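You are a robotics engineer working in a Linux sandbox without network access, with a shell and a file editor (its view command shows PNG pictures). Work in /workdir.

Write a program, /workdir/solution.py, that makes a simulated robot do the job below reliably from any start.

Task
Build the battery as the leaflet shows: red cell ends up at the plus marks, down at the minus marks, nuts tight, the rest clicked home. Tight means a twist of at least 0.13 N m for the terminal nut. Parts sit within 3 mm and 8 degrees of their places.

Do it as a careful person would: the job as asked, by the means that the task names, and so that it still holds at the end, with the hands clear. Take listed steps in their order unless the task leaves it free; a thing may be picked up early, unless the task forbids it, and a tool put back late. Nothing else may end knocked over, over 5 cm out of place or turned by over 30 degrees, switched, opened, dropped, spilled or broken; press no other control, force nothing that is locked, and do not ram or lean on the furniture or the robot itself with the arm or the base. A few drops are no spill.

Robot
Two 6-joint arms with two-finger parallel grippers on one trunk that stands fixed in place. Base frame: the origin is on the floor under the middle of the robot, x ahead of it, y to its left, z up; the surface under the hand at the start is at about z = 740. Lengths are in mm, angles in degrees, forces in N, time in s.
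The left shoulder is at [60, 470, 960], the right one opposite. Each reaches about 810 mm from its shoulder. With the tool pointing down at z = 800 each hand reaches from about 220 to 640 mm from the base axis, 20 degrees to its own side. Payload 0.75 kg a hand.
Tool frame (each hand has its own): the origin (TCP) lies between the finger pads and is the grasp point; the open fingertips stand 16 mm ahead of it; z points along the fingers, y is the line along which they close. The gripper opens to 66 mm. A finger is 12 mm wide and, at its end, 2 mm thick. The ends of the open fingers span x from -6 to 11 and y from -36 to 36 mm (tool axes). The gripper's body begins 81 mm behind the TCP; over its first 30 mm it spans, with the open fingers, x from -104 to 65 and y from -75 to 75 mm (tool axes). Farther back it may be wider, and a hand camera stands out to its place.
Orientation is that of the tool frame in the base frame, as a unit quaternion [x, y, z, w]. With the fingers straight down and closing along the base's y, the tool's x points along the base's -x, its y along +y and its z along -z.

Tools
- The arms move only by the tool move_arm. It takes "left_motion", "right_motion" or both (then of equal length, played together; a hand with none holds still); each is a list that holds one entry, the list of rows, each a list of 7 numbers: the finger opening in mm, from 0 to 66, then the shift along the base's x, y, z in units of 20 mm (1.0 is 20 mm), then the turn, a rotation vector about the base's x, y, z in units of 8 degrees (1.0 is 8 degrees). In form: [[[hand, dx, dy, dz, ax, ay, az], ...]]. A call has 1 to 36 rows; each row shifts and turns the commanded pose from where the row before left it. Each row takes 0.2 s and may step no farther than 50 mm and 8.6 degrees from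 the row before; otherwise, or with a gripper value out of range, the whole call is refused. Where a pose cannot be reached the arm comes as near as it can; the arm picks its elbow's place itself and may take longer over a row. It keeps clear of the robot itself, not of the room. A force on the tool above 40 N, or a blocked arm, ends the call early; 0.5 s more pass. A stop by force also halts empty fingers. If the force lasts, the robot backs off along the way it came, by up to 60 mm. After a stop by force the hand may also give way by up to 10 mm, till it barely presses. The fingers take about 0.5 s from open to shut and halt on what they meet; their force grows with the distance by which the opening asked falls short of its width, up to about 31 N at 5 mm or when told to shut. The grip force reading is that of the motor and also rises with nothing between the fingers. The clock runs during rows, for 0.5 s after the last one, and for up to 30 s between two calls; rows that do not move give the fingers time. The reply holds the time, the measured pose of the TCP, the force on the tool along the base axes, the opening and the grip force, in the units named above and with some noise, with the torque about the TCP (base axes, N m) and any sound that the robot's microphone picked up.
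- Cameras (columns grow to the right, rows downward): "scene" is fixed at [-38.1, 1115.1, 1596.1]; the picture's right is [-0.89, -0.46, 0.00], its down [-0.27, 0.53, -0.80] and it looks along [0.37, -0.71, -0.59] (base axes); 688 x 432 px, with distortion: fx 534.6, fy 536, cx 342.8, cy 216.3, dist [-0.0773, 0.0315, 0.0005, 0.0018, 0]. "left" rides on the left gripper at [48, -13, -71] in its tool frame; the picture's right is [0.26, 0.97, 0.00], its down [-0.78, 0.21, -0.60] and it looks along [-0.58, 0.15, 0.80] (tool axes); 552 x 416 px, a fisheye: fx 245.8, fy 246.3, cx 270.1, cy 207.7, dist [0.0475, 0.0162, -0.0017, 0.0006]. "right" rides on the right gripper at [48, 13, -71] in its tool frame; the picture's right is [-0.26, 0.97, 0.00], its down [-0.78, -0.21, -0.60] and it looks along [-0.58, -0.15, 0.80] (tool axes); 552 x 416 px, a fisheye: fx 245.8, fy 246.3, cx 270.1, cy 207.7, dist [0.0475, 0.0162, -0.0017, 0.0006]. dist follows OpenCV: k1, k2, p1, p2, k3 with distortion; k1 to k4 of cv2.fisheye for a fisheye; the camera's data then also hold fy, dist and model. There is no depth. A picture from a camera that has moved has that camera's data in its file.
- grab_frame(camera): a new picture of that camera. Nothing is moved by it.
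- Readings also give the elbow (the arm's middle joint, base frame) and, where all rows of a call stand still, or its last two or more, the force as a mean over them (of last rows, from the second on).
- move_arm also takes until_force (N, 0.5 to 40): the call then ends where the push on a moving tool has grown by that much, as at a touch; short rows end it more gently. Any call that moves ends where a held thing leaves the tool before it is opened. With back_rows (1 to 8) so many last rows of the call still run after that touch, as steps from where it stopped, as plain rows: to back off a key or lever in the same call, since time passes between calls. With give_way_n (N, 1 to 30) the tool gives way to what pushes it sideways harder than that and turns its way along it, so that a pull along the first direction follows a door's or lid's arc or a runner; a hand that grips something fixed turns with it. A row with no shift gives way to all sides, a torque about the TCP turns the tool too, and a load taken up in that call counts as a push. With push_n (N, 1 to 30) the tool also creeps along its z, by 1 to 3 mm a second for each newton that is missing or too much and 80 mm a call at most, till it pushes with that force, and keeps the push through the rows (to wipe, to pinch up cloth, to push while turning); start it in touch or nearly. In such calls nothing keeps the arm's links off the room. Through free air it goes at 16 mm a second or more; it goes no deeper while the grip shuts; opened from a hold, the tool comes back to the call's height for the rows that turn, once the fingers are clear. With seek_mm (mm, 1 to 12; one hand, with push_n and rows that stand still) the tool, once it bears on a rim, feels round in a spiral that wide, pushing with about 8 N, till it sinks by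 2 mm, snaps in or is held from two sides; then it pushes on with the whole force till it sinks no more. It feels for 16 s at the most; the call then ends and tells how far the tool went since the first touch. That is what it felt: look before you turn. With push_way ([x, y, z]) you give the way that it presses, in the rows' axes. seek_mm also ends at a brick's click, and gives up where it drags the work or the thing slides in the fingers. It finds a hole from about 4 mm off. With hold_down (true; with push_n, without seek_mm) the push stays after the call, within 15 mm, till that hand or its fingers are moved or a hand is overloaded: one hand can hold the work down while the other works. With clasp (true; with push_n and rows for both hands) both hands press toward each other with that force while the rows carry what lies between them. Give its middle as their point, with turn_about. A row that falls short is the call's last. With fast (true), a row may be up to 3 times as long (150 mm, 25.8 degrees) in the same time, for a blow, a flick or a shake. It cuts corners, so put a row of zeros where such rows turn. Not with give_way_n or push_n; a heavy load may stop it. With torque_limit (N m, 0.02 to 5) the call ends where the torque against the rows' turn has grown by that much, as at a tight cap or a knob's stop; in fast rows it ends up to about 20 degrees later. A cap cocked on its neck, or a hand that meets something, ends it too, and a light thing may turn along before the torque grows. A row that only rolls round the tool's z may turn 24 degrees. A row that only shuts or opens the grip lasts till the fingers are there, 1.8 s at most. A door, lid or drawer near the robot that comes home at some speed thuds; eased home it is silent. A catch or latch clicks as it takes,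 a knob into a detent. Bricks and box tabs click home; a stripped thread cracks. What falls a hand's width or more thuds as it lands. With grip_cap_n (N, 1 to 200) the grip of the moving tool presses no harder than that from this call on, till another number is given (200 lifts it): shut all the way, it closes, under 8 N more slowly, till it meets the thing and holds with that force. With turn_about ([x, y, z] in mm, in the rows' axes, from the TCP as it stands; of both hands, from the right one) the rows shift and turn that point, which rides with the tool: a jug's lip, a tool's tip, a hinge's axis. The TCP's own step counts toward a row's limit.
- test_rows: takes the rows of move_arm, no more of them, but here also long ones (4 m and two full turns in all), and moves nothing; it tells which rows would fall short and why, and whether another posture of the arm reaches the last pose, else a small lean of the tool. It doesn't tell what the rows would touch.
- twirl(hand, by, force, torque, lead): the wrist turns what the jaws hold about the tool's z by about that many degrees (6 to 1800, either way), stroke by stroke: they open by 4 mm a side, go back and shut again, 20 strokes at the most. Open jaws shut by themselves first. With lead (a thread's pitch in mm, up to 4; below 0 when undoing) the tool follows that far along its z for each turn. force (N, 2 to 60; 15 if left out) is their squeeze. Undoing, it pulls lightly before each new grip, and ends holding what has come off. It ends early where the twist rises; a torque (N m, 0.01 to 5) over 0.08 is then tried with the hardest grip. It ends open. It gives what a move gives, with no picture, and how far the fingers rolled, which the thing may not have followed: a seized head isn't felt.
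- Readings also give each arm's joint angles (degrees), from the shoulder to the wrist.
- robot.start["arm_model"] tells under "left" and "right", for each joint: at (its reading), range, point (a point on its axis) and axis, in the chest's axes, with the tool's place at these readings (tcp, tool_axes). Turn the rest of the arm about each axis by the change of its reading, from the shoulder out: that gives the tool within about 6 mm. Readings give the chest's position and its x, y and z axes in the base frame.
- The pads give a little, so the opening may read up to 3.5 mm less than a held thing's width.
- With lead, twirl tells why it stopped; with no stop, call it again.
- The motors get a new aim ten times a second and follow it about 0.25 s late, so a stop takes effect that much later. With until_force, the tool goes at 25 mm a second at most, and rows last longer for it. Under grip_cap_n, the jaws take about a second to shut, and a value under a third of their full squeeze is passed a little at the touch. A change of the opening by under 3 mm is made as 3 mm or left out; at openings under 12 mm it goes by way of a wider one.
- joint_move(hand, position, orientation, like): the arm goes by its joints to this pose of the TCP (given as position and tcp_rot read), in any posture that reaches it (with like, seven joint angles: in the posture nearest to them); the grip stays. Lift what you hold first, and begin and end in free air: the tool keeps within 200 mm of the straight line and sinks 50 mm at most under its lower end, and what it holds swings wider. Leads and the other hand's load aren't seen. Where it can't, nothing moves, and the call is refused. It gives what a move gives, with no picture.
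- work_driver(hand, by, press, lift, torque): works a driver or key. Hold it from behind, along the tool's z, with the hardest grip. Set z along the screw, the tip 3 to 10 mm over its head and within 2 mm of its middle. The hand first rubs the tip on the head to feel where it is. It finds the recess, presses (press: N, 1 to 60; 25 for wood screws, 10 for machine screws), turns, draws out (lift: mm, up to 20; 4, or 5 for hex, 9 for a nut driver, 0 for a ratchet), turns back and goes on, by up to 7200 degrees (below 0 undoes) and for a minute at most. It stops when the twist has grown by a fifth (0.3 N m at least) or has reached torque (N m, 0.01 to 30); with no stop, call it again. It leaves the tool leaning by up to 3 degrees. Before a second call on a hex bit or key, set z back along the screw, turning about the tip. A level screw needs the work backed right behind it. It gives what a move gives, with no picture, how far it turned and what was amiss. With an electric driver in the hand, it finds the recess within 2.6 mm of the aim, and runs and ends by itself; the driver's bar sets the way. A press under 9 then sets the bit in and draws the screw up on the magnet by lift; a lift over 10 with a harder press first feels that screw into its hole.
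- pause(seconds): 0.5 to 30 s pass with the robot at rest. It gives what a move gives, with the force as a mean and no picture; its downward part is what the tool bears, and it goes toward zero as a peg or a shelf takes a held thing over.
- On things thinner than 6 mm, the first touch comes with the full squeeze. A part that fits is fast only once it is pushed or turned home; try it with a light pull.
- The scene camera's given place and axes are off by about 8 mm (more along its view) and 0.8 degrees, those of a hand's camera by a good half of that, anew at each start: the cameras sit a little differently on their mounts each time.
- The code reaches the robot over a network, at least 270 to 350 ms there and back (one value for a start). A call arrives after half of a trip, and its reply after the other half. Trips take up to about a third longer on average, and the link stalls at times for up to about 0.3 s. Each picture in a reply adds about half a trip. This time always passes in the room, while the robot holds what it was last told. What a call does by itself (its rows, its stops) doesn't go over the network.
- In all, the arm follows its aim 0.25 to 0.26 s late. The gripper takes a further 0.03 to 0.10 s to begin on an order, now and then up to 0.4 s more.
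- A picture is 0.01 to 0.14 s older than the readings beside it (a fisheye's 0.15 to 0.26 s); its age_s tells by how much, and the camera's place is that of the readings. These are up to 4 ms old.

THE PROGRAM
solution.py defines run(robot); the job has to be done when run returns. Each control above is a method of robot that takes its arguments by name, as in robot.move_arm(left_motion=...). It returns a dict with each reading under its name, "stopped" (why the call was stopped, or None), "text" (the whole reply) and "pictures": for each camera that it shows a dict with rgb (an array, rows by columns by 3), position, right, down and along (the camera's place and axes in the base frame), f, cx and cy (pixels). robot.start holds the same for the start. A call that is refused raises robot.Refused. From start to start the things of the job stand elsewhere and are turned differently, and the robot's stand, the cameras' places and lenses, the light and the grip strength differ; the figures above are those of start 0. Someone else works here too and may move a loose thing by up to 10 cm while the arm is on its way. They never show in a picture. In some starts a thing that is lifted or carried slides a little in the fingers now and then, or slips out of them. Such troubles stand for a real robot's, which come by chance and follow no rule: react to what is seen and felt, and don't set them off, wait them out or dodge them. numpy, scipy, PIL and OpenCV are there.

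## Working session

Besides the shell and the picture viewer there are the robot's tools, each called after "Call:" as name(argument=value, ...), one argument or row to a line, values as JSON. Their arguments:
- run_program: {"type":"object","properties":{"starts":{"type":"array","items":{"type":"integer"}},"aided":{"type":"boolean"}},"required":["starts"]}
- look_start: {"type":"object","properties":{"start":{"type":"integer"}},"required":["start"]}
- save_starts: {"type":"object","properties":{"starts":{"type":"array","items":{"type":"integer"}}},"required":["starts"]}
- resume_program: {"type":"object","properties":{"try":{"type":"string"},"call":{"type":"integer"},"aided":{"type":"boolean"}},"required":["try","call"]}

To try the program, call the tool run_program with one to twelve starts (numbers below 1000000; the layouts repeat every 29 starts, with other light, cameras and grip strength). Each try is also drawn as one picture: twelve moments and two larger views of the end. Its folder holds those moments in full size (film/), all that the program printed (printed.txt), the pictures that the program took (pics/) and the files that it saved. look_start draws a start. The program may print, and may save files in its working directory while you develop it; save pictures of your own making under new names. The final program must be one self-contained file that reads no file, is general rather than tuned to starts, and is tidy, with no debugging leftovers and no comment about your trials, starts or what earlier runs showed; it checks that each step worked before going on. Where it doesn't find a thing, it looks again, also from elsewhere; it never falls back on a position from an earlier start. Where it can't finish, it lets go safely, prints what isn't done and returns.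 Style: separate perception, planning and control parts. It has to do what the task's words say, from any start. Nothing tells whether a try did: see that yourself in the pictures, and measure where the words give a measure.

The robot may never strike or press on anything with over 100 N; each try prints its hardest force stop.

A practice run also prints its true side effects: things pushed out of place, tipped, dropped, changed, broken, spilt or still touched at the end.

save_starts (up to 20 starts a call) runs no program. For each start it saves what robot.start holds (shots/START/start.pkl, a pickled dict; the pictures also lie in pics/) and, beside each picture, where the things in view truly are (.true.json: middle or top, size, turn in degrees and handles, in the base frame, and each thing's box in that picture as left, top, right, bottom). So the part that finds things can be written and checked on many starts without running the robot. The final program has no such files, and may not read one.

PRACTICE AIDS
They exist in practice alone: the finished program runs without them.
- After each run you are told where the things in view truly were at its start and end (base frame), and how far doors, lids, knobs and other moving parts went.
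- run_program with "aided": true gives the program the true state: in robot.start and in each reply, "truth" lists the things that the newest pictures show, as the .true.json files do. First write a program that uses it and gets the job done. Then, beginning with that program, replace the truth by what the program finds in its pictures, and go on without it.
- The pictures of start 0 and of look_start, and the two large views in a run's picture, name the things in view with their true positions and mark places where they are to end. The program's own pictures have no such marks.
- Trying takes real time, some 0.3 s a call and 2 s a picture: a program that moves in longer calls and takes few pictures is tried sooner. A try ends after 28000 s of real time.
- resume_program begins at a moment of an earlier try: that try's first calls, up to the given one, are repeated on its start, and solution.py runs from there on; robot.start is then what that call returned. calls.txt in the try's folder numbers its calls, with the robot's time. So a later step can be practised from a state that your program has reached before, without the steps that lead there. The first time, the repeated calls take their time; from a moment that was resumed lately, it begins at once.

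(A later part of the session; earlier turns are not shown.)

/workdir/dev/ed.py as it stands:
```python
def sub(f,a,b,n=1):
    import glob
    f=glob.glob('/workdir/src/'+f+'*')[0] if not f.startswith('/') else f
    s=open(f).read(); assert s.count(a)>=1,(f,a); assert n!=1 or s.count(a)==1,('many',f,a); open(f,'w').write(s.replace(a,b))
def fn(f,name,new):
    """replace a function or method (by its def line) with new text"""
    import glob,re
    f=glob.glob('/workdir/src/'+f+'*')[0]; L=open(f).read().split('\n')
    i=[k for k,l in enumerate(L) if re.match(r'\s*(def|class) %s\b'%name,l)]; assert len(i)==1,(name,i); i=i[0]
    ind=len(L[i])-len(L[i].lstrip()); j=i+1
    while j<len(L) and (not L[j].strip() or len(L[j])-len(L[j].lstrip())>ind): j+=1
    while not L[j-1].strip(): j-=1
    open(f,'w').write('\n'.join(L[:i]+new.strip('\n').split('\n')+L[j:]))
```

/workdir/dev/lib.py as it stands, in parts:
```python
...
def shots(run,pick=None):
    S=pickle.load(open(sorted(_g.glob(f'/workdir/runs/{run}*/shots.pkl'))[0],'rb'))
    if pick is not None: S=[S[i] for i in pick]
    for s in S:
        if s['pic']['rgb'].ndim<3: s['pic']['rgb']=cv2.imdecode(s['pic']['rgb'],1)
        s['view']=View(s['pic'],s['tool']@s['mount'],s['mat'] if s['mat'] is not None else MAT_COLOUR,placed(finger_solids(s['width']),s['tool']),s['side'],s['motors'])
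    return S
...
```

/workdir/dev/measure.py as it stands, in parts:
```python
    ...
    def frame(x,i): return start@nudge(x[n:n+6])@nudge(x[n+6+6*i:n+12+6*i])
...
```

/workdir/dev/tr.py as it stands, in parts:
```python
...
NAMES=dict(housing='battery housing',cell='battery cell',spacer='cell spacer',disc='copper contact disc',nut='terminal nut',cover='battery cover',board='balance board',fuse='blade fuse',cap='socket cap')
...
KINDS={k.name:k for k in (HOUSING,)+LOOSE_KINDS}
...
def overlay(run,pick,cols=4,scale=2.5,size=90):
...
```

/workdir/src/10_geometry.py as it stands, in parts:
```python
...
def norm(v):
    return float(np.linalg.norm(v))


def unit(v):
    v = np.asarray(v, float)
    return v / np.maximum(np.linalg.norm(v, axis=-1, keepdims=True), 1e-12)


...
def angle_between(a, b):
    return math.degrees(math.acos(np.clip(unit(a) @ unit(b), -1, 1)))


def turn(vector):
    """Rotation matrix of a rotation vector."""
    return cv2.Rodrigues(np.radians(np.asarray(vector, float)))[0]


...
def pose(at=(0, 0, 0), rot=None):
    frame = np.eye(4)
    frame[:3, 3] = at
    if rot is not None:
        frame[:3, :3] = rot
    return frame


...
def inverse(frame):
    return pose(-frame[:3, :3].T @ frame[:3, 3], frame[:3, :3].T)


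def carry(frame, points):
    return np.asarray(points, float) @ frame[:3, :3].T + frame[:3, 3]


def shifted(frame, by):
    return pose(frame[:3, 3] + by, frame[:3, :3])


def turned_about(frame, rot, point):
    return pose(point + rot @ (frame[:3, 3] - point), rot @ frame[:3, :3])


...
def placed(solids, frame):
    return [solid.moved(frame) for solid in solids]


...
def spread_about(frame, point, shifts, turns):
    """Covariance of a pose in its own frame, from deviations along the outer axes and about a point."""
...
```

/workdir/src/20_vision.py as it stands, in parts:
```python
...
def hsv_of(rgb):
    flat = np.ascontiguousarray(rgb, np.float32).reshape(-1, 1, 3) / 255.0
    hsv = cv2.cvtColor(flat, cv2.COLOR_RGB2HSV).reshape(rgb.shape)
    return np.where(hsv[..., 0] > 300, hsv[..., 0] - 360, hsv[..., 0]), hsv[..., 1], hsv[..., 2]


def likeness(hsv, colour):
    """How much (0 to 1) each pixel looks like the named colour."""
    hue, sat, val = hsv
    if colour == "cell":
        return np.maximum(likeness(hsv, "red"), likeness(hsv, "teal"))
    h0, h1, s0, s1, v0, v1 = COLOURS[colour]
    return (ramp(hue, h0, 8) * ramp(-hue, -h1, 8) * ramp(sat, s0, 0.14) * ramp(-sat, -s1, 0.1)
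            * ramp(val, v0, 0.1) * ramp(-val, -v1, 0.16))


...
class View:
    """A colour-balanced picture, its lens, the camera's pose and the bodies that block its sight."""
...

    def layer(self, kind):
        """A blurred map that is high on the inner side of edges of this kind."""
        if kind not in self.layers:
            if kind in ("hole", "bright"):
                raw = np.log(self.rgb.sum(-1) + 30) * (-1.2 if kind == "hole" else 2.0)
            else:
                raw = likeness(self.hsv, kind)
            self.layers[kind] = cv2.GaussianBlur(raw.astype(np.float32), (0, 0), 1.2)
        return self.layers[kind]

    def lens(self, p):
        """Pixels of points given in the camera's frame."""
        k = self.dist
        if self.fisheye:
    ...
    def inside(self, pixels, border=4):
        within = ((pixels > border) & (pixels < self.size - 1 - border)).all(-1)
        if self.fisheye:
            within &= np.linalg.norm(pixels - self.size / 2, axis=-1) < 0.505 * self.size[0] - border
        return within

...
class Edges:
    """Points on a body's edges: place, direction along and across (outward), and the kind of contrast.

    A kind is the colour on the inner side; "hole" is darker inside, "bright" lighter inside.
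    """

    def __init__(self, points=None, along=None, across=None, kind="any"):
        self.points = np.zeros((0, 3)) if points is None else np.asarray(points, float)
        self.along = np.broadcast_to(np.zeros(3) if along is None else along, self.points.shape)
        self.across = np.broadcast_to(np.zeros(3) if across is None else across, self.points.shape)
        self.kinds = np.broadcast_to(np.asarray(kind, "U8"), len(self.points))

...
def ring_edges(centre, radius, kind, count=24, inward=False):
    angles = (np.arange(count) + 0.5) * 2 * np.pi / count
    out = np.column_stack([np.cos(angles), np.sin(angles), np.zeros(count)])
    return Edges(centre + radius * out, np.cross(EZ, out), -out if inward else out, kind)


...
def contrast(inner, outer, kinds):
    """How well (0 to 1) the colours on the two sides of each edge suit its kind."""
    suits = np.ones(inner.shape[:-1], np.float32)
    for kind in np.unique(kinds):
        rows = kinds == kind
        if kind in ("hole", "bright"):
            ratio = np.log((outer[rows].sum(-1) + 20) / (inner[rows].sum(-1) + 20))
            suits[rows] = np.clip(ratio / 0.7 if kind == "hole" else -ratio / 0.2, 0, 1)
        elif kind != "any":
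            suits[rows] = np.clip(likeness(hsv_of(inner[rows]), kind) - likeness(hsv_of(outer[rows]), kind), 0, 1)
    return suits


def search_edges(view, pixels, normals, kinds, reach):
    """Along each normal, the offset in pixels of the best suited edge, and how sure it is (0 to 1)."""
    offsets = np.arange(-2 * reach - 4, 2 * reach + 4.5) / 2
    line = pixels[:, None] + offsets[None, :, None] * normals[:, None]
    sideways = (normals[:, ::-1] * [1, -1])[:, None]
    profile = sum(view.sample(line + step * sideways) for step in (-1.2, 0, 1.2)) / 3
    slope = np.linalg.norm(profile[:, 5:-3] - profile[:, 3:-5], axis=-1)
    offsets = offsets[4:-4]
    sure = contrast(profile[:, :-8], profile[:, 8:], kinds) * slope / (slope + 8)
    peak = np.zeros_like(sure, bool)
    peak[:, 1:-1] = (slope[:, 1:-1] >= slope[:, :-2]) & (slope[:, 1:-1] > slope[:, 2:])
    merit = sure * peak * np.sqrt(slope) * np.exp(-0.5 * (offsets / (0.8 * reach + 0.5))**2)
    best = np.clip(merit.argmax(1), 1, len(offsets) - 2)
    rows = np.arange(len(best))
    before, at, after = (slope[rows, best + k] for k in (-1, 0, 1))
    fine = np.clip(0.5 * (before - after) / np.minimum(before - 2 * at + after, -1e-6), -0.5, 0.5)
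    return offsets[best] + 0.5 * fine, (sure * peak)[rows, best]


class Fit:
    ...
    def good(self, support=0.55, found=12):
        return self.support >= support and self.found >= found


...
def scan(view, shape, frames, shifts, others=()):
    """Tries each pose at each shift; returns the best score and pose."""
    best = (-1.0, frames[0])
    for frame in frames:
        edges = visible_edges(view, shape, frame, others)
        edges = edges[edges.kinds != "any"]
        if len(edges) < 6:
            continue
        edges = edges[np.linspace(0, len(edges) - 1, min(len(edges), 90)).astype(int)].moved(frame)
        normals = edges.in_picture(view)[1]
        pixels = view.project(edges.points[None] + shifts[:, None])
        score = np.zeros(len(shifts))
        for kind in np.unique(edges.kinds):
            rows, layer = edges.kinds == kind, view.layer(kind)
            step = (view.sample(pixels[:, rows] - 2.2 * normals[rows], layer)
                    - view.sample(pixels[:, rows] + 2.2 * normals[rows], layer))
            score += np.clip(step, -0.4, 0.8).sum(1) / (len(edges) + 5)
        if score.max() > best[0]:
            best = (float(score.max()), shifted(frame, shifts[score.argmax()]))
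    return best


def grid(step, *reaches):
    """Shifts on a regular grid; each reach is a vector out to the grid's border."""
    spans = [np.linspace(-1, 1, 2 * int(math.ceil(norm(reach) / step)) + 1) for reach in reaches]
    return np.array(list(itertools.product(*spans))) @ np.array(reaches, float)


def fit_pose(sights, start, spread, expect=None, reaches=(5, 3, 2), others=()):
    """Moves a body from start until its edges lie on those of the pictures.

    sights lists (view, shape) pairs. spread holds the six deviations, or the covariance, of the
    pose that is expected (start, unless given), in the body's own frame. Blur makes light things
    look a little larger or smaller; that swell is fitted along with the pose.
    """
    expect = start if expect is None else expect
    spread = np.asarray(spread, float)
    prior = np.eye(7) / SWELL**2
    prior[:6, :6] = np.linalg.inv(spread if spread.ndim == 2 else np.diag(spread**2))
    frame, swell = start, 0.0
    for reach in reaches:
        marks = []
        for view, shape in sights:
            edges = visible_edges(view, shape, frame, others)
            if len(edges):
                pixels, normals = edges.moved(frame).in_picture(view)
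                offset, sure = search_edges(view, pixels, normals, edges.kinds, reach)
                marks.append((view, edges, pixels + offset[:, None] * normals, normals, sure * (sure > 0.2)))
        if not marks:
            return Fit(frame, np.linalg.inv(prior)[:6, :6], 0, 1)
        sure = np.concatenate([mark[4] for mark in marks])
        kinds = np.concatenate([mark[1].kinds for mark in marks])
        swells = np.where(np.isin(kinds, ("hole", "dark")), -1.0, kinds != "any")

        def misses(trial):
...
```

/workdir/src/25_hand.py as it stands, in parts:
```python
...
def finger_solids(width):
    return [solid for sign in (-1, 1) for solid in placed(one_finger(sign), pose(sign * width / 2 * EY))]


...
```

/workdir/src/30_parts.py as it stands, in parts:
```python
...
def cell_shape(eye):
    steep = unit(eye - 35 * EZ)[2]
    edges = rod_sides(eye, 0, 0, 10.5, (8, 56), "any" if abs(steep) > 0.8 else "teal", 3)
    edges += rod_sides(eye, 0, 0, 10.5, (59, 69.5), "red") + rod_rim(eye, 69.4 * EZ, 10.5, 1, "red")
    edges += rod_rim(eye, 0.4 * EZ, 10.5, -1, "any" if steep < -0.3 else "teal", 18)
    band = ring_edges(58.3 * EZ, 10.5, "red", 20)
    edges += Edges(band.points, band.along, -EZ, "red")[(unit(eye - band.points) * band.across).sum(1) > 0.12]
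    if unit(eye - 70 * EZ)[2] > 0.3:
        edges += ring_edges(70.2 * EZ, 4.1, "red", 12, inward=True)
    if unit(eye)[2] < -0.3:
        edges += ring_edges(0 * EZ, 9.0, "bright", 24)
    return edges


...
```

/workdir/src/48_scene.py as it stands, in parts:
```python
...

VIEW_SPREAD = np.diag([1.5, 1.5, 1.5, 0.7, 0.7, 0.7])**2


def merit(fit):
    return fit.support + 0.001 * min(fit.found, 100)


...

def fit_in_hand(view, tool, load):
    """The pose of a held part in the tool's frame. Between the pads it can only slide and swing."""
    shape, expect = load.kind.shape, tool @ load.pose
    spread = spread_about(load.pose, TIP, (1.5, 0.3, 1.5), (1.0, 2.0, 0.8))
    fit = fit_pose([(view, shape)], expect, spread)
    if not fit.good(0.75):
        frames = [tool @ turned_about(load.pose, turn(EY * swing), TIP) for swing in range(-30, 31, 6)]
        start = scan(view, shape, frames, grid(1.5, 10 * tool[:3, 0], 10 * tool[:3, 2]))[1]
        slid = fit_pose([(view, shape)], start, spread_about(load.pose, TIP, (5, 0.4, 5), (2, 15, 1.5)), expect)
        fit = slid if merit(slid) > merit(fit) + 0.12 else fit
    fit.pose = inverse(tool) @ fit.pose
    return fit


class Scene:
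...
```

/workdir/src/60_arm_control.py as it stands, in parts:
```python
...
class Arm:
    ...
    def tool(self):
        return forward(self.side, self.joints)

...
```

```bash
cd /workdir && awk '/checkpoint 434/,/RESULT/' runs/034_start26/log.txt | grep -v "aim housing\|regrip housing\|stroke\|twist" | cut -c1-150 | head -190
```

```text
== checkpoint 434 minus cell t=858 real 614
  #437 look spacer s119 sup 0.88 147 [309.2 181.6 747.7] err [-2.8 -0.4 1.7] tilt 1/0 yaw -0.7 
  #439 again spacer s120 sup 0.86 148 [309.0 181.2 747.0] err [-3.0 -0.8 1.0] tilt 0/0 yaw -0.8 
  #439 pick 0.5 left 66.0 [0.0 -0.0 -1.0]
  #442 hover spacer s121 sup 0.84 139 [310.2 181.7 748.6] err [-1.8 -0.3 2.6] tilt 0/0 yaw -0.6 
  #445 grip 54.1 55 [-0.3 -0.2 1.0 -0.1 0.0 -0.0]
** #446 moved cell spacer [311. 183. 859.] 43.0 1
  #447 held spacer s122 sup 1.00 144 [309.2 182.3 860.8] err [-1.8 -0.7 0.8] tilt 0/1 yaw -0.3 [-0.1 -0.1 -0.3 -0.2 -0.2 -0.0]
** #448 moved cell spacer [240. -44. 869.] 151.0 2
  #449 held spacer s123 sup 0.94 135 [237.6 -43.9 871.5] err [-2.4 0.1 2.5] tilt 1/2 yaw -1.0 [0.3 0.1 0.3 0.2 -0.2 -0.0]
  #449 housing left 0.84 188 [0.4 0.4 0.3 -0.3 0.5 0.4] H [327.7 1.7 -29.7] off [0.1 -0.4 0.4 -1.0 -0.2 -1.8]
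  #451 held spacer s124 sup 0.97 139 [297.8 19.4 846.5] err [-3.2 -0.6 2.5] tilt 0/1 yaw -0.3 [-0.1 0.0 -0.1 0.1 0.0 -0.1]
  #451 place [-0.9 0.2 35.5]
  #455 held spacer s125 sup 0.99 143 [298.6 19.6 840.8] err [-3.4 -0.4 1.8] tilt 1/0 yaw -0.5 [-0.0 -0.0 -0.0 -0.1 0.1 0.0]
  #455 place [-0.3 0.8 29.8]
  #459 held spacer s126 sup 0.98 141 [298.3 20.7 841.6] err [-2.7 -1.3 2.6] tilt 1/0 yaw -0.4 [0.0 0.0 0.0 0.1 -0.0 -0.0]
  #459 place [-1.2 1.6 30.5]
  #463 lower 23.0 [0.0 -0.3 24.1] F [-0.4 -1.0 2.7]
  #464 lower 17.1 [-0.1 -0.2 17.6] F [-0.4 -0.4 1.6]
  #465 lower 10.6 [0.0 -0.2 11.3] F [0.6 -0.6 1.7]
  #466 lower 4.3 [-0.1 -0.2 5.4] F [-0.3 -2.0 1.5]
  #467 lower -1.5 [0.1 -0.3 1.9] F [0.3 -1.2 9.7]
  #468 lower -1.5 [0.2 -0.2 1.8] F [-0.3 -2.0 9.7]
  #469 lower -1.2 [0.2 -0.3 1.8] F [-1.3 2.8 10.5]
  #470 lower -1.2 [0.2 -0.3 1.8] F [-3.2 4.3 11.7]
  #474 housing left 0.73 238 [-0.6 -0.8 -0.1 -0.6 0.3 0.3] H [327.2 1.7 -29.4] off [0.1 -0.4 0.4 -0.9 -0.2 -1.9]
  #474 seated spacer s127 sup 1.00 64 [297.5 18.9 812.7] err [-3.5 -0.1 2.7] tilt 1/0 yaw -0.5 [0.2 0.2 2.1 0.1 0.1 -0.2]
  #476 housing left 0.97 195 [-1.0 0.9 -2.0 0.3 0.1 -0.3] H [327.0 2.2 -29.5] off [0.1 -0.4 0.4 -0.9 -0.2 -1.9]
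  #476 seated spacer s128 sup 0.99 103 [297.4 19.5 810.2] err [-3.6 0.5 0.2] tilt 0/0 yaw -0.4 [0.8 0.1 1.5 -0.6 -0.0 0.2]
== checkpoint 476 spacer t=940 real 692
  #479 look disc s129 sup 1.00 58 [277.3 -55.9 745.4] err [-3.7 1.1 -0.6] tilt 1/0 
  #481 again disc s130 sup 1.00 58 [277.6 -55.8 744.7] err [-3.4 1.2 -1.3] tilt 0/0 
  #481 pick 7.9 right 29 [0.0 0.0 -1.0]
  #483 hover disc s131 sup 1.00 53 [277.9 -56.9 747.3] err [-3.1 0.1 1.3] tilt 1/0 
  #488 grip 15.2 15 [-0.9 -0.9 0.5 0.0 -0.2 -0.1]
  #490 held disc s132 sup 0.68 27 [277.9 -56.8 861.7] err [-4.1 -0.8 0.7] tilt 0/0 [0.0 0.1 -1.1 0.2 -0.2 -0.0]
  #492 held disc s133 sup 0.66 27 [273.2 32.3 864.6] err [-3.8 -0.7 1.6] tilt 0/0 [-0.2 -0.1 0.1 -0.4 0.2 -0.0]
  #492 housing right 0.84 283 [0.3 -0.5 -0.7 -0.4 0.1 -0.0] H [327.1 2.1 -29.5] off [-0.8 -0.2 -0.1 0.8 2.5 -2.6]
  #494 held disc s134 sup 0.68 28 [273.5 31.0 843.9] err [-3.5 -1.0 1.9] tilt 0/0 [-0.1 -0.1 0.2 0.0 -0.1 -0.0]
  #494 place [0.4 -1.9 24.5]
  #497 held disc s135 sup 0.68 28 [274.3 32.6 838.6] err [-3.7 -0.4 1.6] tilt 1/0 [-0.0 -0.0 0.1 -0.1 -0.1 -0.0]
  #497 place [0.3 0.1 19.6]
  #498 lower 12.6 [-0.4 -1.0 10.9] F [1.1 1.1 2.5]
  #499 lower 3.9 [-0.5 -0.1 2.3] F [1.0 1.8 3.4]
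  #500 lower -1.5 [-0.5 -0.1 2.0] F [-1.5 -2.8 4.1]
  #501 lower -1.0 [-0.3 0.2 1.5] F [0.1 -1.1 10.0]
  #505 housing right 0.87 285 [0.2 -0.5 -0.6 -0.3 0.2 -0.2] H [327.1 1.8 -29.7] off [-0.8 -0.2 -0.1 0.8 2.5 -2.6]
  #505 seated disc s136 sup 0.93 51 [273.6 32.0 820.5] err [-3.4 -1.0 1.5] tilt 0/0 [0.2 -0.4 1.3 0.1 -0.6 -0.0]
== checkpoint 505 disc t=997 real 732
  #507 look disc s137 sup 1.00 58 [372.0 -136.7 747.6] err [-6.0 -2.7 1.6] tilt 1/0 
  #509 again disc s138 sup 1.00 58 [374.9 -134.9 745.7] err [-3.1 -0.9 -0.3] tilt 1/0 
  #509 pick 3.6 right 29 [0.0 0.0 -1.0]
  #511 hover disc s139 sup 1.00 56 [375.4 -135.8 747.4] err [-2.6 -1.8 1.4] tilt 0/0 
  #515 grip 14.5 15 [0.8 -0.8 0.2 -0.3 0.1 0.2]
** #516 moved copper contact disc [ 380. -135.  858.] 135.0 1
  #517 held disc s140 sup 0.79 26 [376.2 -136.0 860.1] err [-4.8 -2.0 1.1] tilt 1/0 [0.1 -0.2 -0.5 -0.3 -0.5 0.0]
  #519 held disc s141 sup 0.65 22 [321.2 7.4 867.1] err [-3.8 -0.6 1.1] tilt 1/1 [-0.0 -0.1 -0.1 0.0 -0.0 0.0]
  #519 housing right 0.91 322 [-0.1 0.5 0.2 0.0 0.2 -0.1] H [327.2 2.0 -29.8] off [-0.8 -0.2 -0.1 0.8 2.5 -2.6]
  #521 held disc s142 sup 0.77 27 [320.8 5.4 847.2] err [-4.2 -1.6 2.2] tilt 0/0 [0.2 -0.2 0.3 -0.0 0.1 0.0]
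  #521 place [-0.1 -0.2 27.3]
  #522 lower 20.3 [0.0 0.7 20.6] F [0.1 1.1 2.2]
  #523 lower 13.6 [-0.4 0.2 14.3] F [-0.6 -0.1 2.0]
  #524 lower 7.3 [-0.4 0.3 7.9] F [-0.4 -0.9 2.1]
  #525 lower 0.9 [-0.6 0.3 1.3] F [0.1 0.1 5.2]
  #529 housing right 0.90 299 [-0.0 0.5 -0.1 0.2 0.1 -0.2] H [327.3 2.2 -29.9] off [-0.8 -0.2 -0.1 0.8 2.5 -2.6]
  #529 seated disc s143 sup 0.96 54 [320.6 6.2 820.7] err [-3.4 -0.8 1.7] tilt 0/0 [-0.4 0.2 1.3 -0.1 -0.5 -0.0]
== checkpoint 529 disc t=1041 real 770
  #531 look nut s144 sup 1.00 44 [419.3 -122.2 750.9] err [-5.7 -2.2 3.9] tilt 179/180 
  #533 again nut s145 sup 0.93 41 [420.0 -120.2 748.4] err [-5.0 -0.2 1.4] tilt 179/180 
  #533 pick 8.1 right 33 [-0.0 -0.0 -1.0]
  #535 hover nut s146 sup 0.67 29 [420.3 -121.7 748.7] err [-4.7 -1.7 1.7] tilt 179/180 
  #538 grip 18.8 19 [1.1 0.2 1.4 0.0 0.4 0.0]
** #539 moved terminal nut [ 425. -118.  859.] -50.0 180
  #540 held nut s147 sup 0.63 24 [420.0 -120.6 861.4] err [-5.0 -2.6 1.4] tilt 179/180 [0.1 -0.0 -0.0 0.8 0.9 0.0]
  #540 ways inf 8.1 16.0
  #542 held nut s148 sup 0.58 22 [369.2 -3.1 973.2] err [-1.8 -1.1 3.2] tilt 90/91 [-0.1 0.1 0.4 0.4 0.6 0.0]
  #545 offered nut s149 sup 0.81 30 [369.3 -1.9 975.2] err [-2.7 1.1 4.2] tilt 90/91 [-0.9 -1.7 1.2 0.2 -0.0 -0.0]
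  #549 offered nut s150 sup 0.78 29 [369.6 -1.7 976.0] err [-2.4 1.3 4.0] tilt 90/91 [-0.1 -0.9 0.2 0.0 0.0 -0.0]
  #554 grip 18.6 19 [-0.6 0.4 -0.0 -0.1 -0.0 -0.1]
  #558 held nut s151 sup 0.46 17 [369.7 -4.6 976.2] err [-2.3 -0.6 3.2] tilt 90/91 [-0.0 -0.1 -2.0 -0.1 -0.1 0.0]
  #560 held nut s152 sup 0.81 30 [274.5 -26.8 865.4] err [-2.5 -0.8 2.4] tilt 1/2 [0.2 0.2 -0.4 0.3 -0.3 -0.0]
  #560 housing left 0.86 234 [1.2 -0.5 2.0 -0.4 0.5 0.5] H [328.0 1.4 -29.7] off [0.1 -0.4 0.3 -0.9 -0.2 -1.9]
  #562 held nut s153 sup 0.54 20 [274.8 32.2 848.5] err [-2.2 -0.8 1.5] tilt 0/2 [-0.1 -0.1 0.2 0.3 -0.2 -0.0]
  #562 place [-0.2 0.1 14.2]
  #563 lower 7.2 [-0.2 -0.1 5.6] F [1.2 -2.9 1.2]
  #564 lower -1.4 [0.2 -0.8 4.0] F [-0.8 1.0 13.8]
  #565 lower -1.5 [0.3 -0.9 4.1] F [-1.7 -0.5 12.6]
  #566 lower 1.1 [0.3 -1.0 4.0] F [1.0 -2.1 13.8]
  #567 lower 1.0 [0.3 -1.0 4.0] F [-0.9 0.7 13.9]
  #568 held nut s154 sup 0.71 20 [276.2 28.5 836.8] err [-0.8 -3.5 -0.2] tilt 20/0 [3.8 3.9 -1.0 13.9 -14.2 -0.0]
  #568 place [4.4 -3.2 3.3]
  #570 held nut s155 sup 0.72 21 [275.9 32.5 846.4] err [-2.1 -1.5 0.4] tilt 1/1 [-0.6 -0.6 0.8 0.2 -0.3 0.0]
  #570 place [1.2 -1.8 12.5]
  #572 held nut s156 sup 0.96 27 [276.4 34.0 844.3] err [-2.6 -2.0 1.3] tilt 5/1 [1.0 0.8 1.3 3.7 -3.7 -0.1]
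  #572 place [1.2 -0.4 10.3]
  #576 held nut s157 sup 0.96 27 [275.6 34.8 845.7] err [-2.4 -1.2 1.7] tilt 1/6 [0.0 0.0 0.1 -0.2 0.1 0.0]
  #576 place [-0.1 0.1 12.1]
  #577 lower 5.1 [-1.5 0.7 7.7] F [2.8 -4.9 7.7]
  #578 lower 0.7 [-1.6 0.6 7.7] F [0.5 -1.2 10.8]
  #579 lower 4.7 [-1.6 0.6 7.7] F [0.7 -1.8 10.9]
  #580 lower 4.7 [-1.4 0.4 7.6] F [-2.7 6.2 12.5]
  #581 held nut s158 sup 0.93 26 [274.5 35.9 841.2] err [-2.5 -2.1 2.2] tilt 2/6 [-0.1 -0.1 0.0 -0.1 0.1 0.0]
  #581 place [-1.9 0.5 7.1]
  #583 held nut s159 sup 0.86 24 [274.9 35.8 844.8] err [-2.1 -1.2 1.8] tilt 1/6 [-0.1 -0.0 -0.0 -0.0 -0.1 0.0]
  #583 place [-1.4 0.7 10.7]
  #587 held nut s160 sup 0.82 23 [277.9 35.3 841.2] err [-2.1 -1.7 2.2] tilt 1/6 [0.0 -0.0 -0.1 -0.0 0.1 -0.0]
  #587 place [1.4 1.7 7.3]
  #591 held nut s161 sup 0.89 25 [276.8 34.5 844.3] err [-2.2 -1.5 1.3] tilt 1/6 [-0.0 -0.0 0.1 -0.1 0.1 0.0]
  #591 place [0.8 0.3 11.0]
  #592 lower 4.0 [0.0 -0.7 5.3] F [4.2 -10.3 6.1]
  #593 lower -1.5 [0.1 -0.7 5.2] F [0.2 -3.1 8.9]
  #594 lower 2.2 [0.2 -0.8 5.2] F [1.0 -3.6 10.8]
  #595 lower 2.2 [0.3 -0.9 5.2] F [1.9 -4.1 14.3]
  #596 held nut s162 sup 0.93 27 [275.6 33.7 838.7] err [-2.4 -1.3 1.7] tilt 1/0 [-0.0 -0.1 0.1 0.0 0.0 -0.0]
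  #596 place [-0.1 -0.8 4.6]
   #659 move_arm 1373.6 ['stopped in row 23 (left hand): the torque grew by the amount asked; the commanded pose is now the measured one']
   #680 move_arm 1407.6 ['stopped in row 3 (left hand): the torque grew by the amount asked; the commanded pose is now the measured one']
  #697 housing left 0.88 318 [-0.1 -0.4 -0.1 0.4 -0.1 -0.0] H [326.1 1.1 -35.8] off [0.1 -0.4 0.3 -0.9 -0.2 -1.9]
  #697 seated nut s174 sup 0.74 32 [275.9 37.0 832.4] err [-3.1 -2.0 0.4] tilt 1/0 [0.3 0.1 0.6 0.0 0.6 0.0]
== checkpoint 697 nut t=1433 real 1210
  #700 look nut s175 sup 0.93 41 [472.6 -93.7 759.1] err [-3.4 -2.7 -1.9] tilt 1/0 
  #702 again nut s176 sup 0.95 42 [472.4 -92.7 760.6] err [-3.6 -1.7 -0.4] tilt 1/0 
  #702 pick 2.2 right 33 [-0.0 0.0 -1.0]
  #704 hover nut s177 sup 0.82 36 [472.4 -94.0 762.0] err [-3.6 -3.0 1.0] tilt 1/0 
  #709 grip 19.3 19 [-0.1 -1.0 1.6 0.0 -0.1 -0.0]
  #711 held nut s178 sup 0.74 32 [473.7 -93.1 861.5] err [-4.3 -3.1 1.5] tilt 0/0 [0.5 0.4 0.1 0.3 -0.2 0.0]
  #713 held nut s179 sup 0.79 34 [320.1 4.5 865.6] err [-2.9 -1.5 0.6] tilt 1/0 [-0.2 -0.2 0.4 0.1 -0.3 0.0]
  #713 housing right 0.85 310 [-0.3 0.8 0.1 0.1 -0.3 0.0] H [326.1 1.6 -35.8] off [-0.8 -0.2 0.0 0.8 2.4 -2.7]
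  #715 held nut s180 sup 0.64 27 [320.0 6.4 851.0] err [-3.0 -1.6 2.0] tilt 1/0 [-0.1 -0.1 0.3 -0.1 -0.2 0.0]
  #715 place [0.1 0.5 18.6]
  #716 lower 11.6 [-1.3 0.0 11.0] F [-0.2 -0.4 1.8]
  #717 lower 4.0 [-0.3 -0.5 5.3] F [0.8 0.6 8.5]
  #718 lower -1.5 [-0.3 -0.2 5.3] F [-1.1 -1.2 14.4]
  #719 lower 2.3 [-0.4 -0.1 5.3] F [-2.0 -2.4 12.8]
  #720 lower 2.3 [-0.4 -0.0 5.1] F [0.4 0.2 17.0]
  #721 held nut s181 sup 0.57 24 [319.4 6.1 837.9] err [-3.6 -1.9 0.9] tilt 1/0 [-0.2 -0.2 0.3 -0.1 0.2 0.0]
  #721 place [0.4 -0.2 5.9]
   #783 move_arm 1681.2 ['stopped in row 15 (right hand): the torque grew by the amount asked; the commanded pose is now the measured on']
  #804 housing right 0.84 259 [0.4 -0.5 0.5 -0.4 -0.0 0.1] H [324.9 0.9 -37.8] off [-0.8 -0.2 0.0 0.8 2.4 -2.7]
  #804 seated nut s191 sup 0.64 28 [319.3 5.3 833.4] err [-2.7 -1.7 1.4] tilt 1/0 [0.2 -0.3 1.0 0.5 0.6 -0.0]
== checkpoint 804 nut t=1714 real 1501
  #807 look cover s192 sup 1.00 113 [588.8 47.5 757.5] err [-1.2 -3.5 2.5] tilt 0/0 yaw -0.9 
  #810 again cover s193 sup 0.92 98 [588.3 48.0 756.4] err [-1.7 -3.0 1.4] tilt 0/0 yaw -0.9 
  #810 pick 6.7 left 66.0 [0.2 -0.5 -0.9]
  #812 hover cover s194 sup 0.99 76 [588.3 47.9 756.7] err [-1.7 -3.1 1.7] tilt 0/0 yaw -1.1 
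  #815 grip 53.8 55 [0.6 0.2 1.3 0.2 -0.4 -0.1]
** #816 moved battery cover [589.  51. 866.] -69.0 0
  #817 held cover s195 sup 0.91 67 [586.7 48.9 867.3] err [-2.3 -2.1 0.3] tilt 0/0 yaw -0.9 [0.4 -0.2 -0.1 -0.1 0.0 0.3]
  #820 held cover s196 sup 0.80 59 [357.0 81.6 871.8] err [-2.0 -1.4 0.8] tilt 1/1 yaw -0.3 [0.1 -0.1 -0.2 -0.1 -0.1 0.1]
  #820 housing left 0.80 164 [0.4 -0.9 -0.7 -0.3 0.1 0.2] H [324.9 0.7 -37.8] off [0.1 -0.4 0.4 -1.0 -0.3 -1.9]
  #822 held cover s197 sup 0.88 65 [297.4 20.4 862.3] err [-2.6 -0.6 1.3] tilt 1/1 yaw -1.0 [0.1 0.0 0.0 -0.1 0.0 -0.1]
  #822 place [0.4 -1.3 36.0]
  #825 held cover s198 sup 0.86 63 [297.6 21.8 855.5] err [-2.4 -0.2 0.5] tilt 0/1 yaw -0.5 [0.0 0.1 -0.0 0.0 -0.0 -0.1]
  #825 place [-0.4 0.1 29.2]
  #826 lower 22.2 [1.0 -1.0 23.1] F [0.9 -1.5 3.1]
  #827 lower 16.1 [1.5 -1.1 16.8] F [1.1 -1.1 2.1]
  #828 lower 9.8 [0.4 -0.5 10.7] F [0.2 -0.5 1.8]
  #829 lower 3.7 [0.1 -0.0 3.8] F [0.3 -0.3 2.6]
  #830 lower -1.5 [0.6 -0.2 2.9] F [-2.1 3.4 9.2]
  #831 lower -0.1 [0.7 -0.2 2.7] F [-1.1 3.2 12.1]
  #832 lower -0.3 [0.7 -0.0 2.8] F [-0.7 4.7 13.0]
  #833 push 9 [0.3 0.2 2.8] [-0.3 1.0 11.9]
   #834 move_arm 1779.5 ['heard: snap']
  #834 push 15 [-0.2 0.2 1.8] [1.3 -2.3 14.2]
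  #838 no housing 0 0.0 0
  #838 no housing 30 0.0 0
  #838 no housing 110 1.0 2
  #840 housing left 0.85 69 [0.3 0.7 -0.4 -0.1 0.0 -1.9] H [325.3 1.0 -39.5] off [0.1 -0.4 0.4 -1.0 -0.3 -1.9]
  #840 seated cover s200 sup 0.96 97 [296.8 21.8 826.5] err [-3.2 -1.2 -0.5] tilt 2/0 yaw -0.9 [-0.8 -2.0 -0.0 2.2 -0.4 1.8]
== checkpoint 840 cover t=1790 real 1560
  #843 look fuse s201 sup 1.00 107 [641.0 -258.9 745.3]  
  #845 again fuse s202 sup 0.99 105 [642.2 -258.1 745.0]  
  #845 pick 11.4 right 43 [0.4 0.3 -0.9]
  #847 hover fuse s203 sup 0.85 86 [642.2 -259.8 746.5]  
  #851 grip 28.0 29 [-0.8 0.6 0.2 -0.0 0.0 -0.0]
  #853 held fuse s204 sup 0.63 50 [641.5 -260.5 857.2]  [-0.3 -0.1 -0.2 0.1 2.4 0.2]
  #853 ways inf inf 10.0
  #853 aside 5.8 [-0.1 -1.0 0.1 450.8 -0.8 0.2 0.5 -309.9 -0.5 -0.0 -0.8 758.9 0.0 0.0 0.0 1.0]
  #856 held fuse s205 sup 0.79 62 [452.9 -315.4 767.2]  [-0.1 0.0 -0.3 0.2 -0.5 -0.1]
  #863 look fuse s206 sup 0.93 99 [453.3 -314.2 742.9]  
  #865 again fuse s207 sup 0.82 87 [451.7 -314.4 744.1]  
  #865 pick 7.5 right 43 [-0.1 -0.6 -0.8]
  #867 hover fuse s208 sup 0.92 79 [451.6 -315.1 745.0]  
Once more: something is in the way at the fuse.
!! #871 Trouble something is in the way at the fuse | complete:213 fit:225 bring:194 fetch:184 pick:163 take:183
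  #874 look fuse s209 sup 0.00 0 [267.6 -68.7 744.5]  
  #876 look fuse s210 sup 0.00 0 [361.1 -145.0 744.5]  
  #878 look fuse s211 sup 0.85 90 [451.2 -314.6 742.7]  
  #880 again fuse s212 sup 0.99 106 [452.7 -314.5 744.1]  
  #880 pick 10.4 right 43 [-0.1 -0.6 -0.8]
```

```bash
cd /workdir/dev && python3 -c "
from tr import *
overlay('034_start26',[132,141,146,147,148,151,153,154,155,181,174,191,204,216,217,218],4,2.6,60)
" && echo ok
```

```text
ok
```

View /workdir/tmp/a.png

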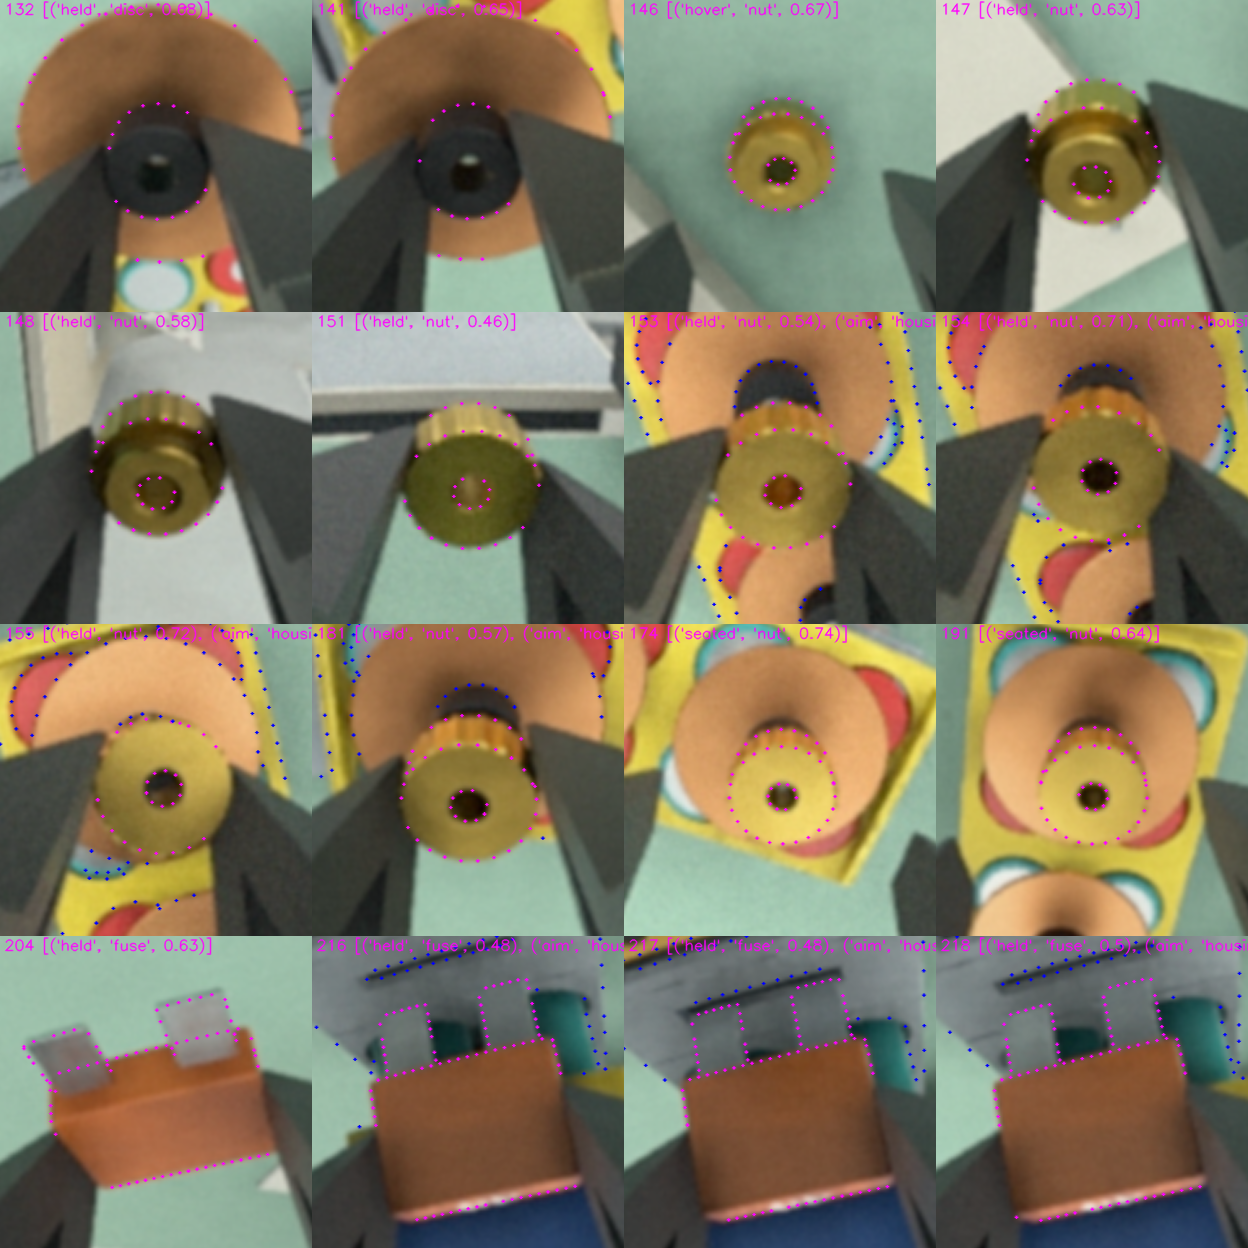

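```bash
cd /workdir/dev && cat > held.py <<'E'
"""replay in-hand fits with true and disturbed priors"""
from tr import *
import sys,glob
def all_shots(pats):
    for p in pats:
        for d in sorted(glob.glob(f'/workdir/runs/{p}*/shots.pkl')):
            r=d.split('/')[-2]; S=pickle.load(open(d,'rb'))
            for i,s in enumerate(S): yield r,i,s
def view_of(s):
    p=dict(s['pic']); p['rgb']=cv2.imdecode(p['rgb'],1) if p['rgb'].ndim<3 else p['rgb']
    return View(p,s['tool']@s['mount'],s['mat'] if s['mat'] is not None else MAT_COLOUR,placed(finger_solids(s['width']),s['tool']),s['side'],s['motors'])
def truth_of(s,kind,F):
    T=[t for t in s['truth'] or [] if NAMES[kind.name] in t['name']]
    m=carry(F,kind.middle); return min(T,key=lambda t:norm(m-t['centre']),default=None)
def differ(kind,A,B):
    d=norm(carry(A,kind.corners[[0,-1]].mean(0))-carry(B,kind.corners[[0,-1]].mean(0)))
    ends=np.array([[0,0,kind.corners[:,2].min()],[0,0,kind.corners[:,2].max()]]) if kind.is_round else kind.corners
    return np.linalg.norm(carry(A,ends)-carry(B,ends),axis=1).max()
if __name__=='__main__':
    rng=np.random.default_rng(0); R=collections.defaultdict(list); only=sys.argv[2].split(',') if len(sys.argv)>2 else None
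    for r,i,s in all_shots(sys.argv[1].split(',')):
        f=[f for f in s.get('fits',[]) if f[0]=='held']
        if not f or (only and f[0][1] not in only): continue
        kind=KINDS[f[0][1]]; v=view_of(s); tool=s['tool']; load=Load(kind,s['load'][1],0)
        fit=fit_in_hand(v,tool,load); F=tool@fit.pose; t=truth_of(s,kind,F)
        te=abs(angle_between(F[:3,2],EZ)-t['tilt']) if t else 0
        key=kind.name+('-' if kind is CELL and load.pose[2,2]>0 else '')
        res=[]
        for k in range(2):
            d=rng.uniform(-1,1,3)*[6,6,15]
            p=shifted(turned_about(fit.pose,turn(EY*d[2]*(0.3 if kind.is_long else 1)),TIP),[d[0],0,d[1]])
            g=fit_in_hand(v,tool,Load(kind,p,0)); res.append((differ(kind,g.pose,fit.pose),g.support))
        R[key].append((fit.support,te,res,r[:3]+':'+r[9:]+'/%d'%i,differ(kind,fit.pose,load.pose)))
    for k,L in sorted(R.items()):
        sup=np.array([x[0] for x in L]); res=np.array([y for x in L for y in x[2]])
        print('%-8s n=%3d sup min %.2f p10 %.2f med %.2f | tilt err>3: %s | disturbed: ok %.2f, wrong-with-sup>.7 %.2f, med %.1f'%(k,len(L),sup.min(),np.percentile(sup,10),np.median(sup),
            sum(x[1]>3 for x in L),(res[:,0]<1.5).mean(),((res[:,0]>=2.5)&(res[:,1]>.7)).mean(),np.median(res[:,0])))
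        print('    weak',' '.join('%s=%.2f'%(x[3],x[0]) for x in sorted(L)[:5] if x[0]<.7),'| tilt',' '.join('%s=%.0f'%(x[3],x[1]) for x in L if x[1]>3)[:300])
E
time python3 held.py 034
```

```text
board    n=  5 sup min 0.98 p10 0.99 med 1.00 | tilt err>3: 0 | disturbed: ok 0.70, wrong-with-sup>.7 0.30, med 0.7
    weak  | tilt 
cap      n=  5 sup min 0.93 p10 0.96 med 1.00 | tilt err>3: 0 | disturbed: ok 0.90, wrong-with-sup>.7 0.10, med 0.5
    weak  | tilt 
cell     n=114 sup min 0.57 p10 0.72 med 0.90 | tilt err>3: 0 | disturbed: ok 0.87, wrong-with-sup>.7 0.03, med 0.3
    weak 034:17/77=0.57 034:28/71=0.57 034:26/97=0.62 034:17/95=0.65 034:25/58=0.65 | tilt 
cell-    n=107 sup min 0.17 p10 0.45 med 0.69 | tilt err>3: 29 | disturbed: ok 0.27, wrong-with-sup>.7 0.15, med 5.6
    weak 034:17/118=0.17 034:17/119=0.22 034:28/74=0.23 034:28/97=0.23 034:28/99=0.28 | tilt 034:17/116=5 034:17/118=60 034:17/119=60 034:25/130=24 034:25/131=7 034:25/132=3 034:25/133=3 034:25/134=3 034:25/135=3 034:25/136=6 034:25/137=5 034:25/138=5 034:25/139=5 034:25/140=5 034:25/141=4 034:25/142=4 034:25/143=6 034:25/144=6 034:25/145=6 034:25/146=6 034:25/147=6 034:25/148=6 034:25/149=
cover    n=  8 sup min 0.80 p10 0.84 med 0.95 | tilt err>3: 0 | disturbed: ok 0.94, wrong-with-sup>.7 0.00, med 0.1
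    weak  | tilt 
disc     n=  7 sup min 0.65 p10 0.66 med 0.68 | tilt err>3: 0 | disturbed: ok 1.00, wrong-with-sup>.7 0.00, med 0.1
    weak 034:26/132=0.65 034:26/133=0.66 034:26/134=0.66 034:26/141=0.68 | tilt 
fuse     n=  7 sup min 0.48 p10 0.48 med 0.63 | tilt err>3: 0 | disturbed: ok 0.71, wrong-with-sup>.7 0.00, med 0.8
    weak 034:26/216=0.48 034:26/217=0.48 034:26/218=0.50 034:26/204=0.63 034:26/215=0.68 | tilt 
housing  n=  8 sup min 0.92 p10 0.93 med 0.95 | tilt err>3: 0 | disturbed: ok 0.94, wrong-with-sup>.7 0.00, med 0.1
    weak  | tilt 
nut      n= 18 sup min 0.46 p10 0.56 med 0.75 | tilt err>3: 6 | disturbed: ok 0.44, wrong-with-sup>.7 0.06, med 1.6
    weak 034:26/151=0.46 034:26/153=0.54 034:26/181=0.57 034:26/148=0.58 034:26/154=0.61 | tilt 034:26/154=12 034:26/157=5 034:26/158=4 034:26/159=5 034:26/160=5 034:26/161=5
spacer   n=  5 sup min 0.93 p10 0.95 med 0.98 | tilt err>3: 0 | disturbed: ok 1.00, wrong-with-sup>.7 0.00, med 0.1
    weak  | tilt 
real	0m24.651s
user	0m24.945s
sys	0m0.152s
```

```bash
cd /workdir/dev && cp -r ../src ../tmp/src_034 && python3 - <<'E'
from ed import *
sub('20_','''    if colour == "cell":
        return np.maximum(likeness(hsv, "red"), likeness(hsv, "teal"))
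''','')
fn('20_','layer','''
    def layer(self, kind):
        """A blurred map that is high on the inner side of edges of this kind."""
        if kind not in self.layers:
            if kind in ("hole", "bright"):
                raw = np.log(self.rgb.sum(-1) + 30) * (-1.2 if kind == "hole" else 2.0)
            elif kind == "pale":
                raw = -2.5 * self.hsv[1]
            else:
                raw = self.rgb / 100 if kind == "any" else likeness(self.hsv, kind)
            self.layers[kind] = cv2.GaussianBlur(raw.astype(np.float32), (0, 0), 1.2)
        return self.layers[kind]
''')
sub('20_','''"hole" is darker inside, "bright" lighter inside.''','''"hole" is darker inside, "bright" lighter, "pale" greyer.''')
sub('20_','''        elif kind != "any":
            suits[rows] = np.clip(likeness''','''        elif kind == "pale":
            suits[rows] = np.clip((hsv_of(outer[rows])[1] - hsv_of(inner[rows])[1]) / 0.2, 0, 1)
        elif kind != "any":
            suits[rows] = np.clip(likeness''')
sub('20_','def search_edges(view, pixels, normals, kinds, reach):','def search_edges(view, pixels, normals, kinds, reach, lenience):')
sub('20_','''sure = contrast(profile[:, :-8], profile[:, 8:], kinds) * slope / (slope + 8)''','''sure = np.maximum(contrast(profile[:, :-8], profile[:, 8:], kinds), lenience) * slope / (slope + 8)''')
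sub('20_','reaches=(5, 3, 2), others=()):','reaches=(5, 3, 2), others=(), lenience=0.0):')
sub('20_','edges.kinds, reach)','edges.kinds, reach, lenience)')
sub('20_','''    look a little larger or smaller; that swell is fitted along with the pose.
''','''    look a little larger or smaller; that swell is fitted along with the pose. With lenience, edges
    of the wrong colours count as well, as shiny parts take on the colours of what is near them.
''')
sub('20_','''        edges = edges[edges.kinds != "any"]
''','')
sub('20_','''            score += np.clip(step, -0.4, 0.8).sum(1) / (len(edges) + 5)''','''            step = np.minimum(np.linalg.norm(step, axis=-1), 0.4) if kind == "any" else np.clip(step, -0.4, 0.8)
            score += step.sum(1) / (len(edges) + 5)''')
sub('30_','''    if unit(eye)[2] < -0.3:
        edges += ring_edges(0 * EZ, 9.0, "bright", 24)''','''    if unit(eye)[2] < -0.3:
        edges += ring_edges(0 * EZ, 9.0, "pale", 24)''')
fn('48_','fit_in_hand','''
def fit_in_hand(view, tool, load):
    """The pose of a held part in the tool's frame. Between the pads it can only slide and swing."""
    sights, expect = [(view, load.kind.shape)], tool @ load.pose
    fit = fit_pose(sights, expect, spread_about(load.pose, TIP, (1.5, 0.3, 1.5), (1.0, 2.0, 0.8)), lenience=LENIENCE)
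    if not fit.good(0.9):
        frames = [tool @ turned_about(load.pose, turn(EY * swing), TIP) for swing in range(-30, 31, 5)]
        start = scan(view, load.kind.shape, frames, grid(1.2, 11 * tool[:3, 0], 11 * tool[:3, 2]))[1]
        spread = spread_about(load.pose, TIP, (5, 0.4, 5), (1.5, 15, 1.0))
        slid = fit_pose(sights, start, spread, expect, lenience=LENIENCE)
        fit = slid if merit(slid) > max(merit(fit) + 0.1, 0.65) else fit
    fit.pose = inverse(tool) @ fit.pose
    return fit
''')
sub('48_','''VIEW_SPREAD = np.diag([1.5, 1.5, 1.5, 0.7, 0.7, 0.7])**2
''','''VIEW_SPREAD = np.diag([1.5, 1.5, 1.5, 0.7, 0.7, 0.7])**2
LENIENCE = 0.45
''')
E
time python3 held.py 034
```

```text
board    n=  5 sup min 0.98 p10 0.99 med 1.00 | tilt err>3: 0 | disturbed: ok 0.90, wrong-with-sup>.7 0.10, med 0.5
    weak  | tilt 
cap      n=  5 sup min 0.93 p10 0.96 med 1.00 | tilt err>3: 0 | disturbed: ok 0.90, wrong-with-sup>.7 0.10, med 0.5
    weak  | tilt 
cell     n=114 sup min 0.70 p10 0.87 med 0.94 | tilt err>3: 0 | disturbed: ok 0.89, wrong-with-sup>.7 0.02, med 0.2
    weak 034:25/44=0.70 | tilt 
cell-    n=107 sup min 0.29 p10 0.76 med 0.93 | tilt err>3: 24 | disturbed: ok 0.41, wrong-with-sup>.7 0.26, med 3.0
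    weak 034:17/118=0.29 034:17/119=0.32 034:17/117=0.35 034:28/128=0.63 034:25/129=0.64 | tilt 034:17/118=59 034:17/119=60 034:25/131=7 034:25/132=3 034:25/133=3 034:25/134=3 034:25/135=4 034:25/136=6 034:25/137=5 034:25/138=5 034:25/139=5 034:25/140=5 034:25/141=4 034:25/142=5 034:25/143=6 034:25/144=6 034:25/145=6 034:25/146=6 034:25/147=6 034:25/148=6 034:25/149=7 034:25/150=6 034:28/99=3 
cover    n=  8 sup min 0.85 p10 0.86 med 0.95 | tilt err>3: 0 | disturbed: ok 1.00, wrong-with-sup>.7 0.00, med 0.1
    weak  | tilt 
disc     n=  7 sup min 0.80 p10 0.82 med 0.88 | tilt err>3: 0 | disturbed: ok 1.00, wrong-with-sup>.7 0.00, med 0.1
    weak  | tilt 
fuse     n=  7 sup min 0.76 p10 0.81 med 0.90 | tilt err>3: 0 | disturbed: ok 0.79, wrong-with-sup>.7 0.00, med 0.6
    weak  | tilt 
housing  n=  8 sup min 0.93 p10 0.93 med 0.96 | tilt err>3: 0 | disturbed: ok 1.00, wrong-with-sup>.7 0.00, med 0.1
    weak  | tilt 
nut      n= 18 sup min 0.79 p10 0.82 med 0.89 | tilt err>3: 5 | disturbed: ok 0.53, wrong-with-sup>.7 0.08, med 1.3
    weak  | tilt 034:26/157=5 034:26/158=4 034:26/159=5 034:26/160=5 034:26/161=5
spacer   n=  5 sup min 0.92 p10 0.94 med 0.97 | tilt err>3: 0 | disturbed: ok 1.00, wrong-with-sup>.7 0.00, med 0.0
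    weak  | tilt 
real	0m42.587s
user	0m42.630s
sys	0m0.164s
```

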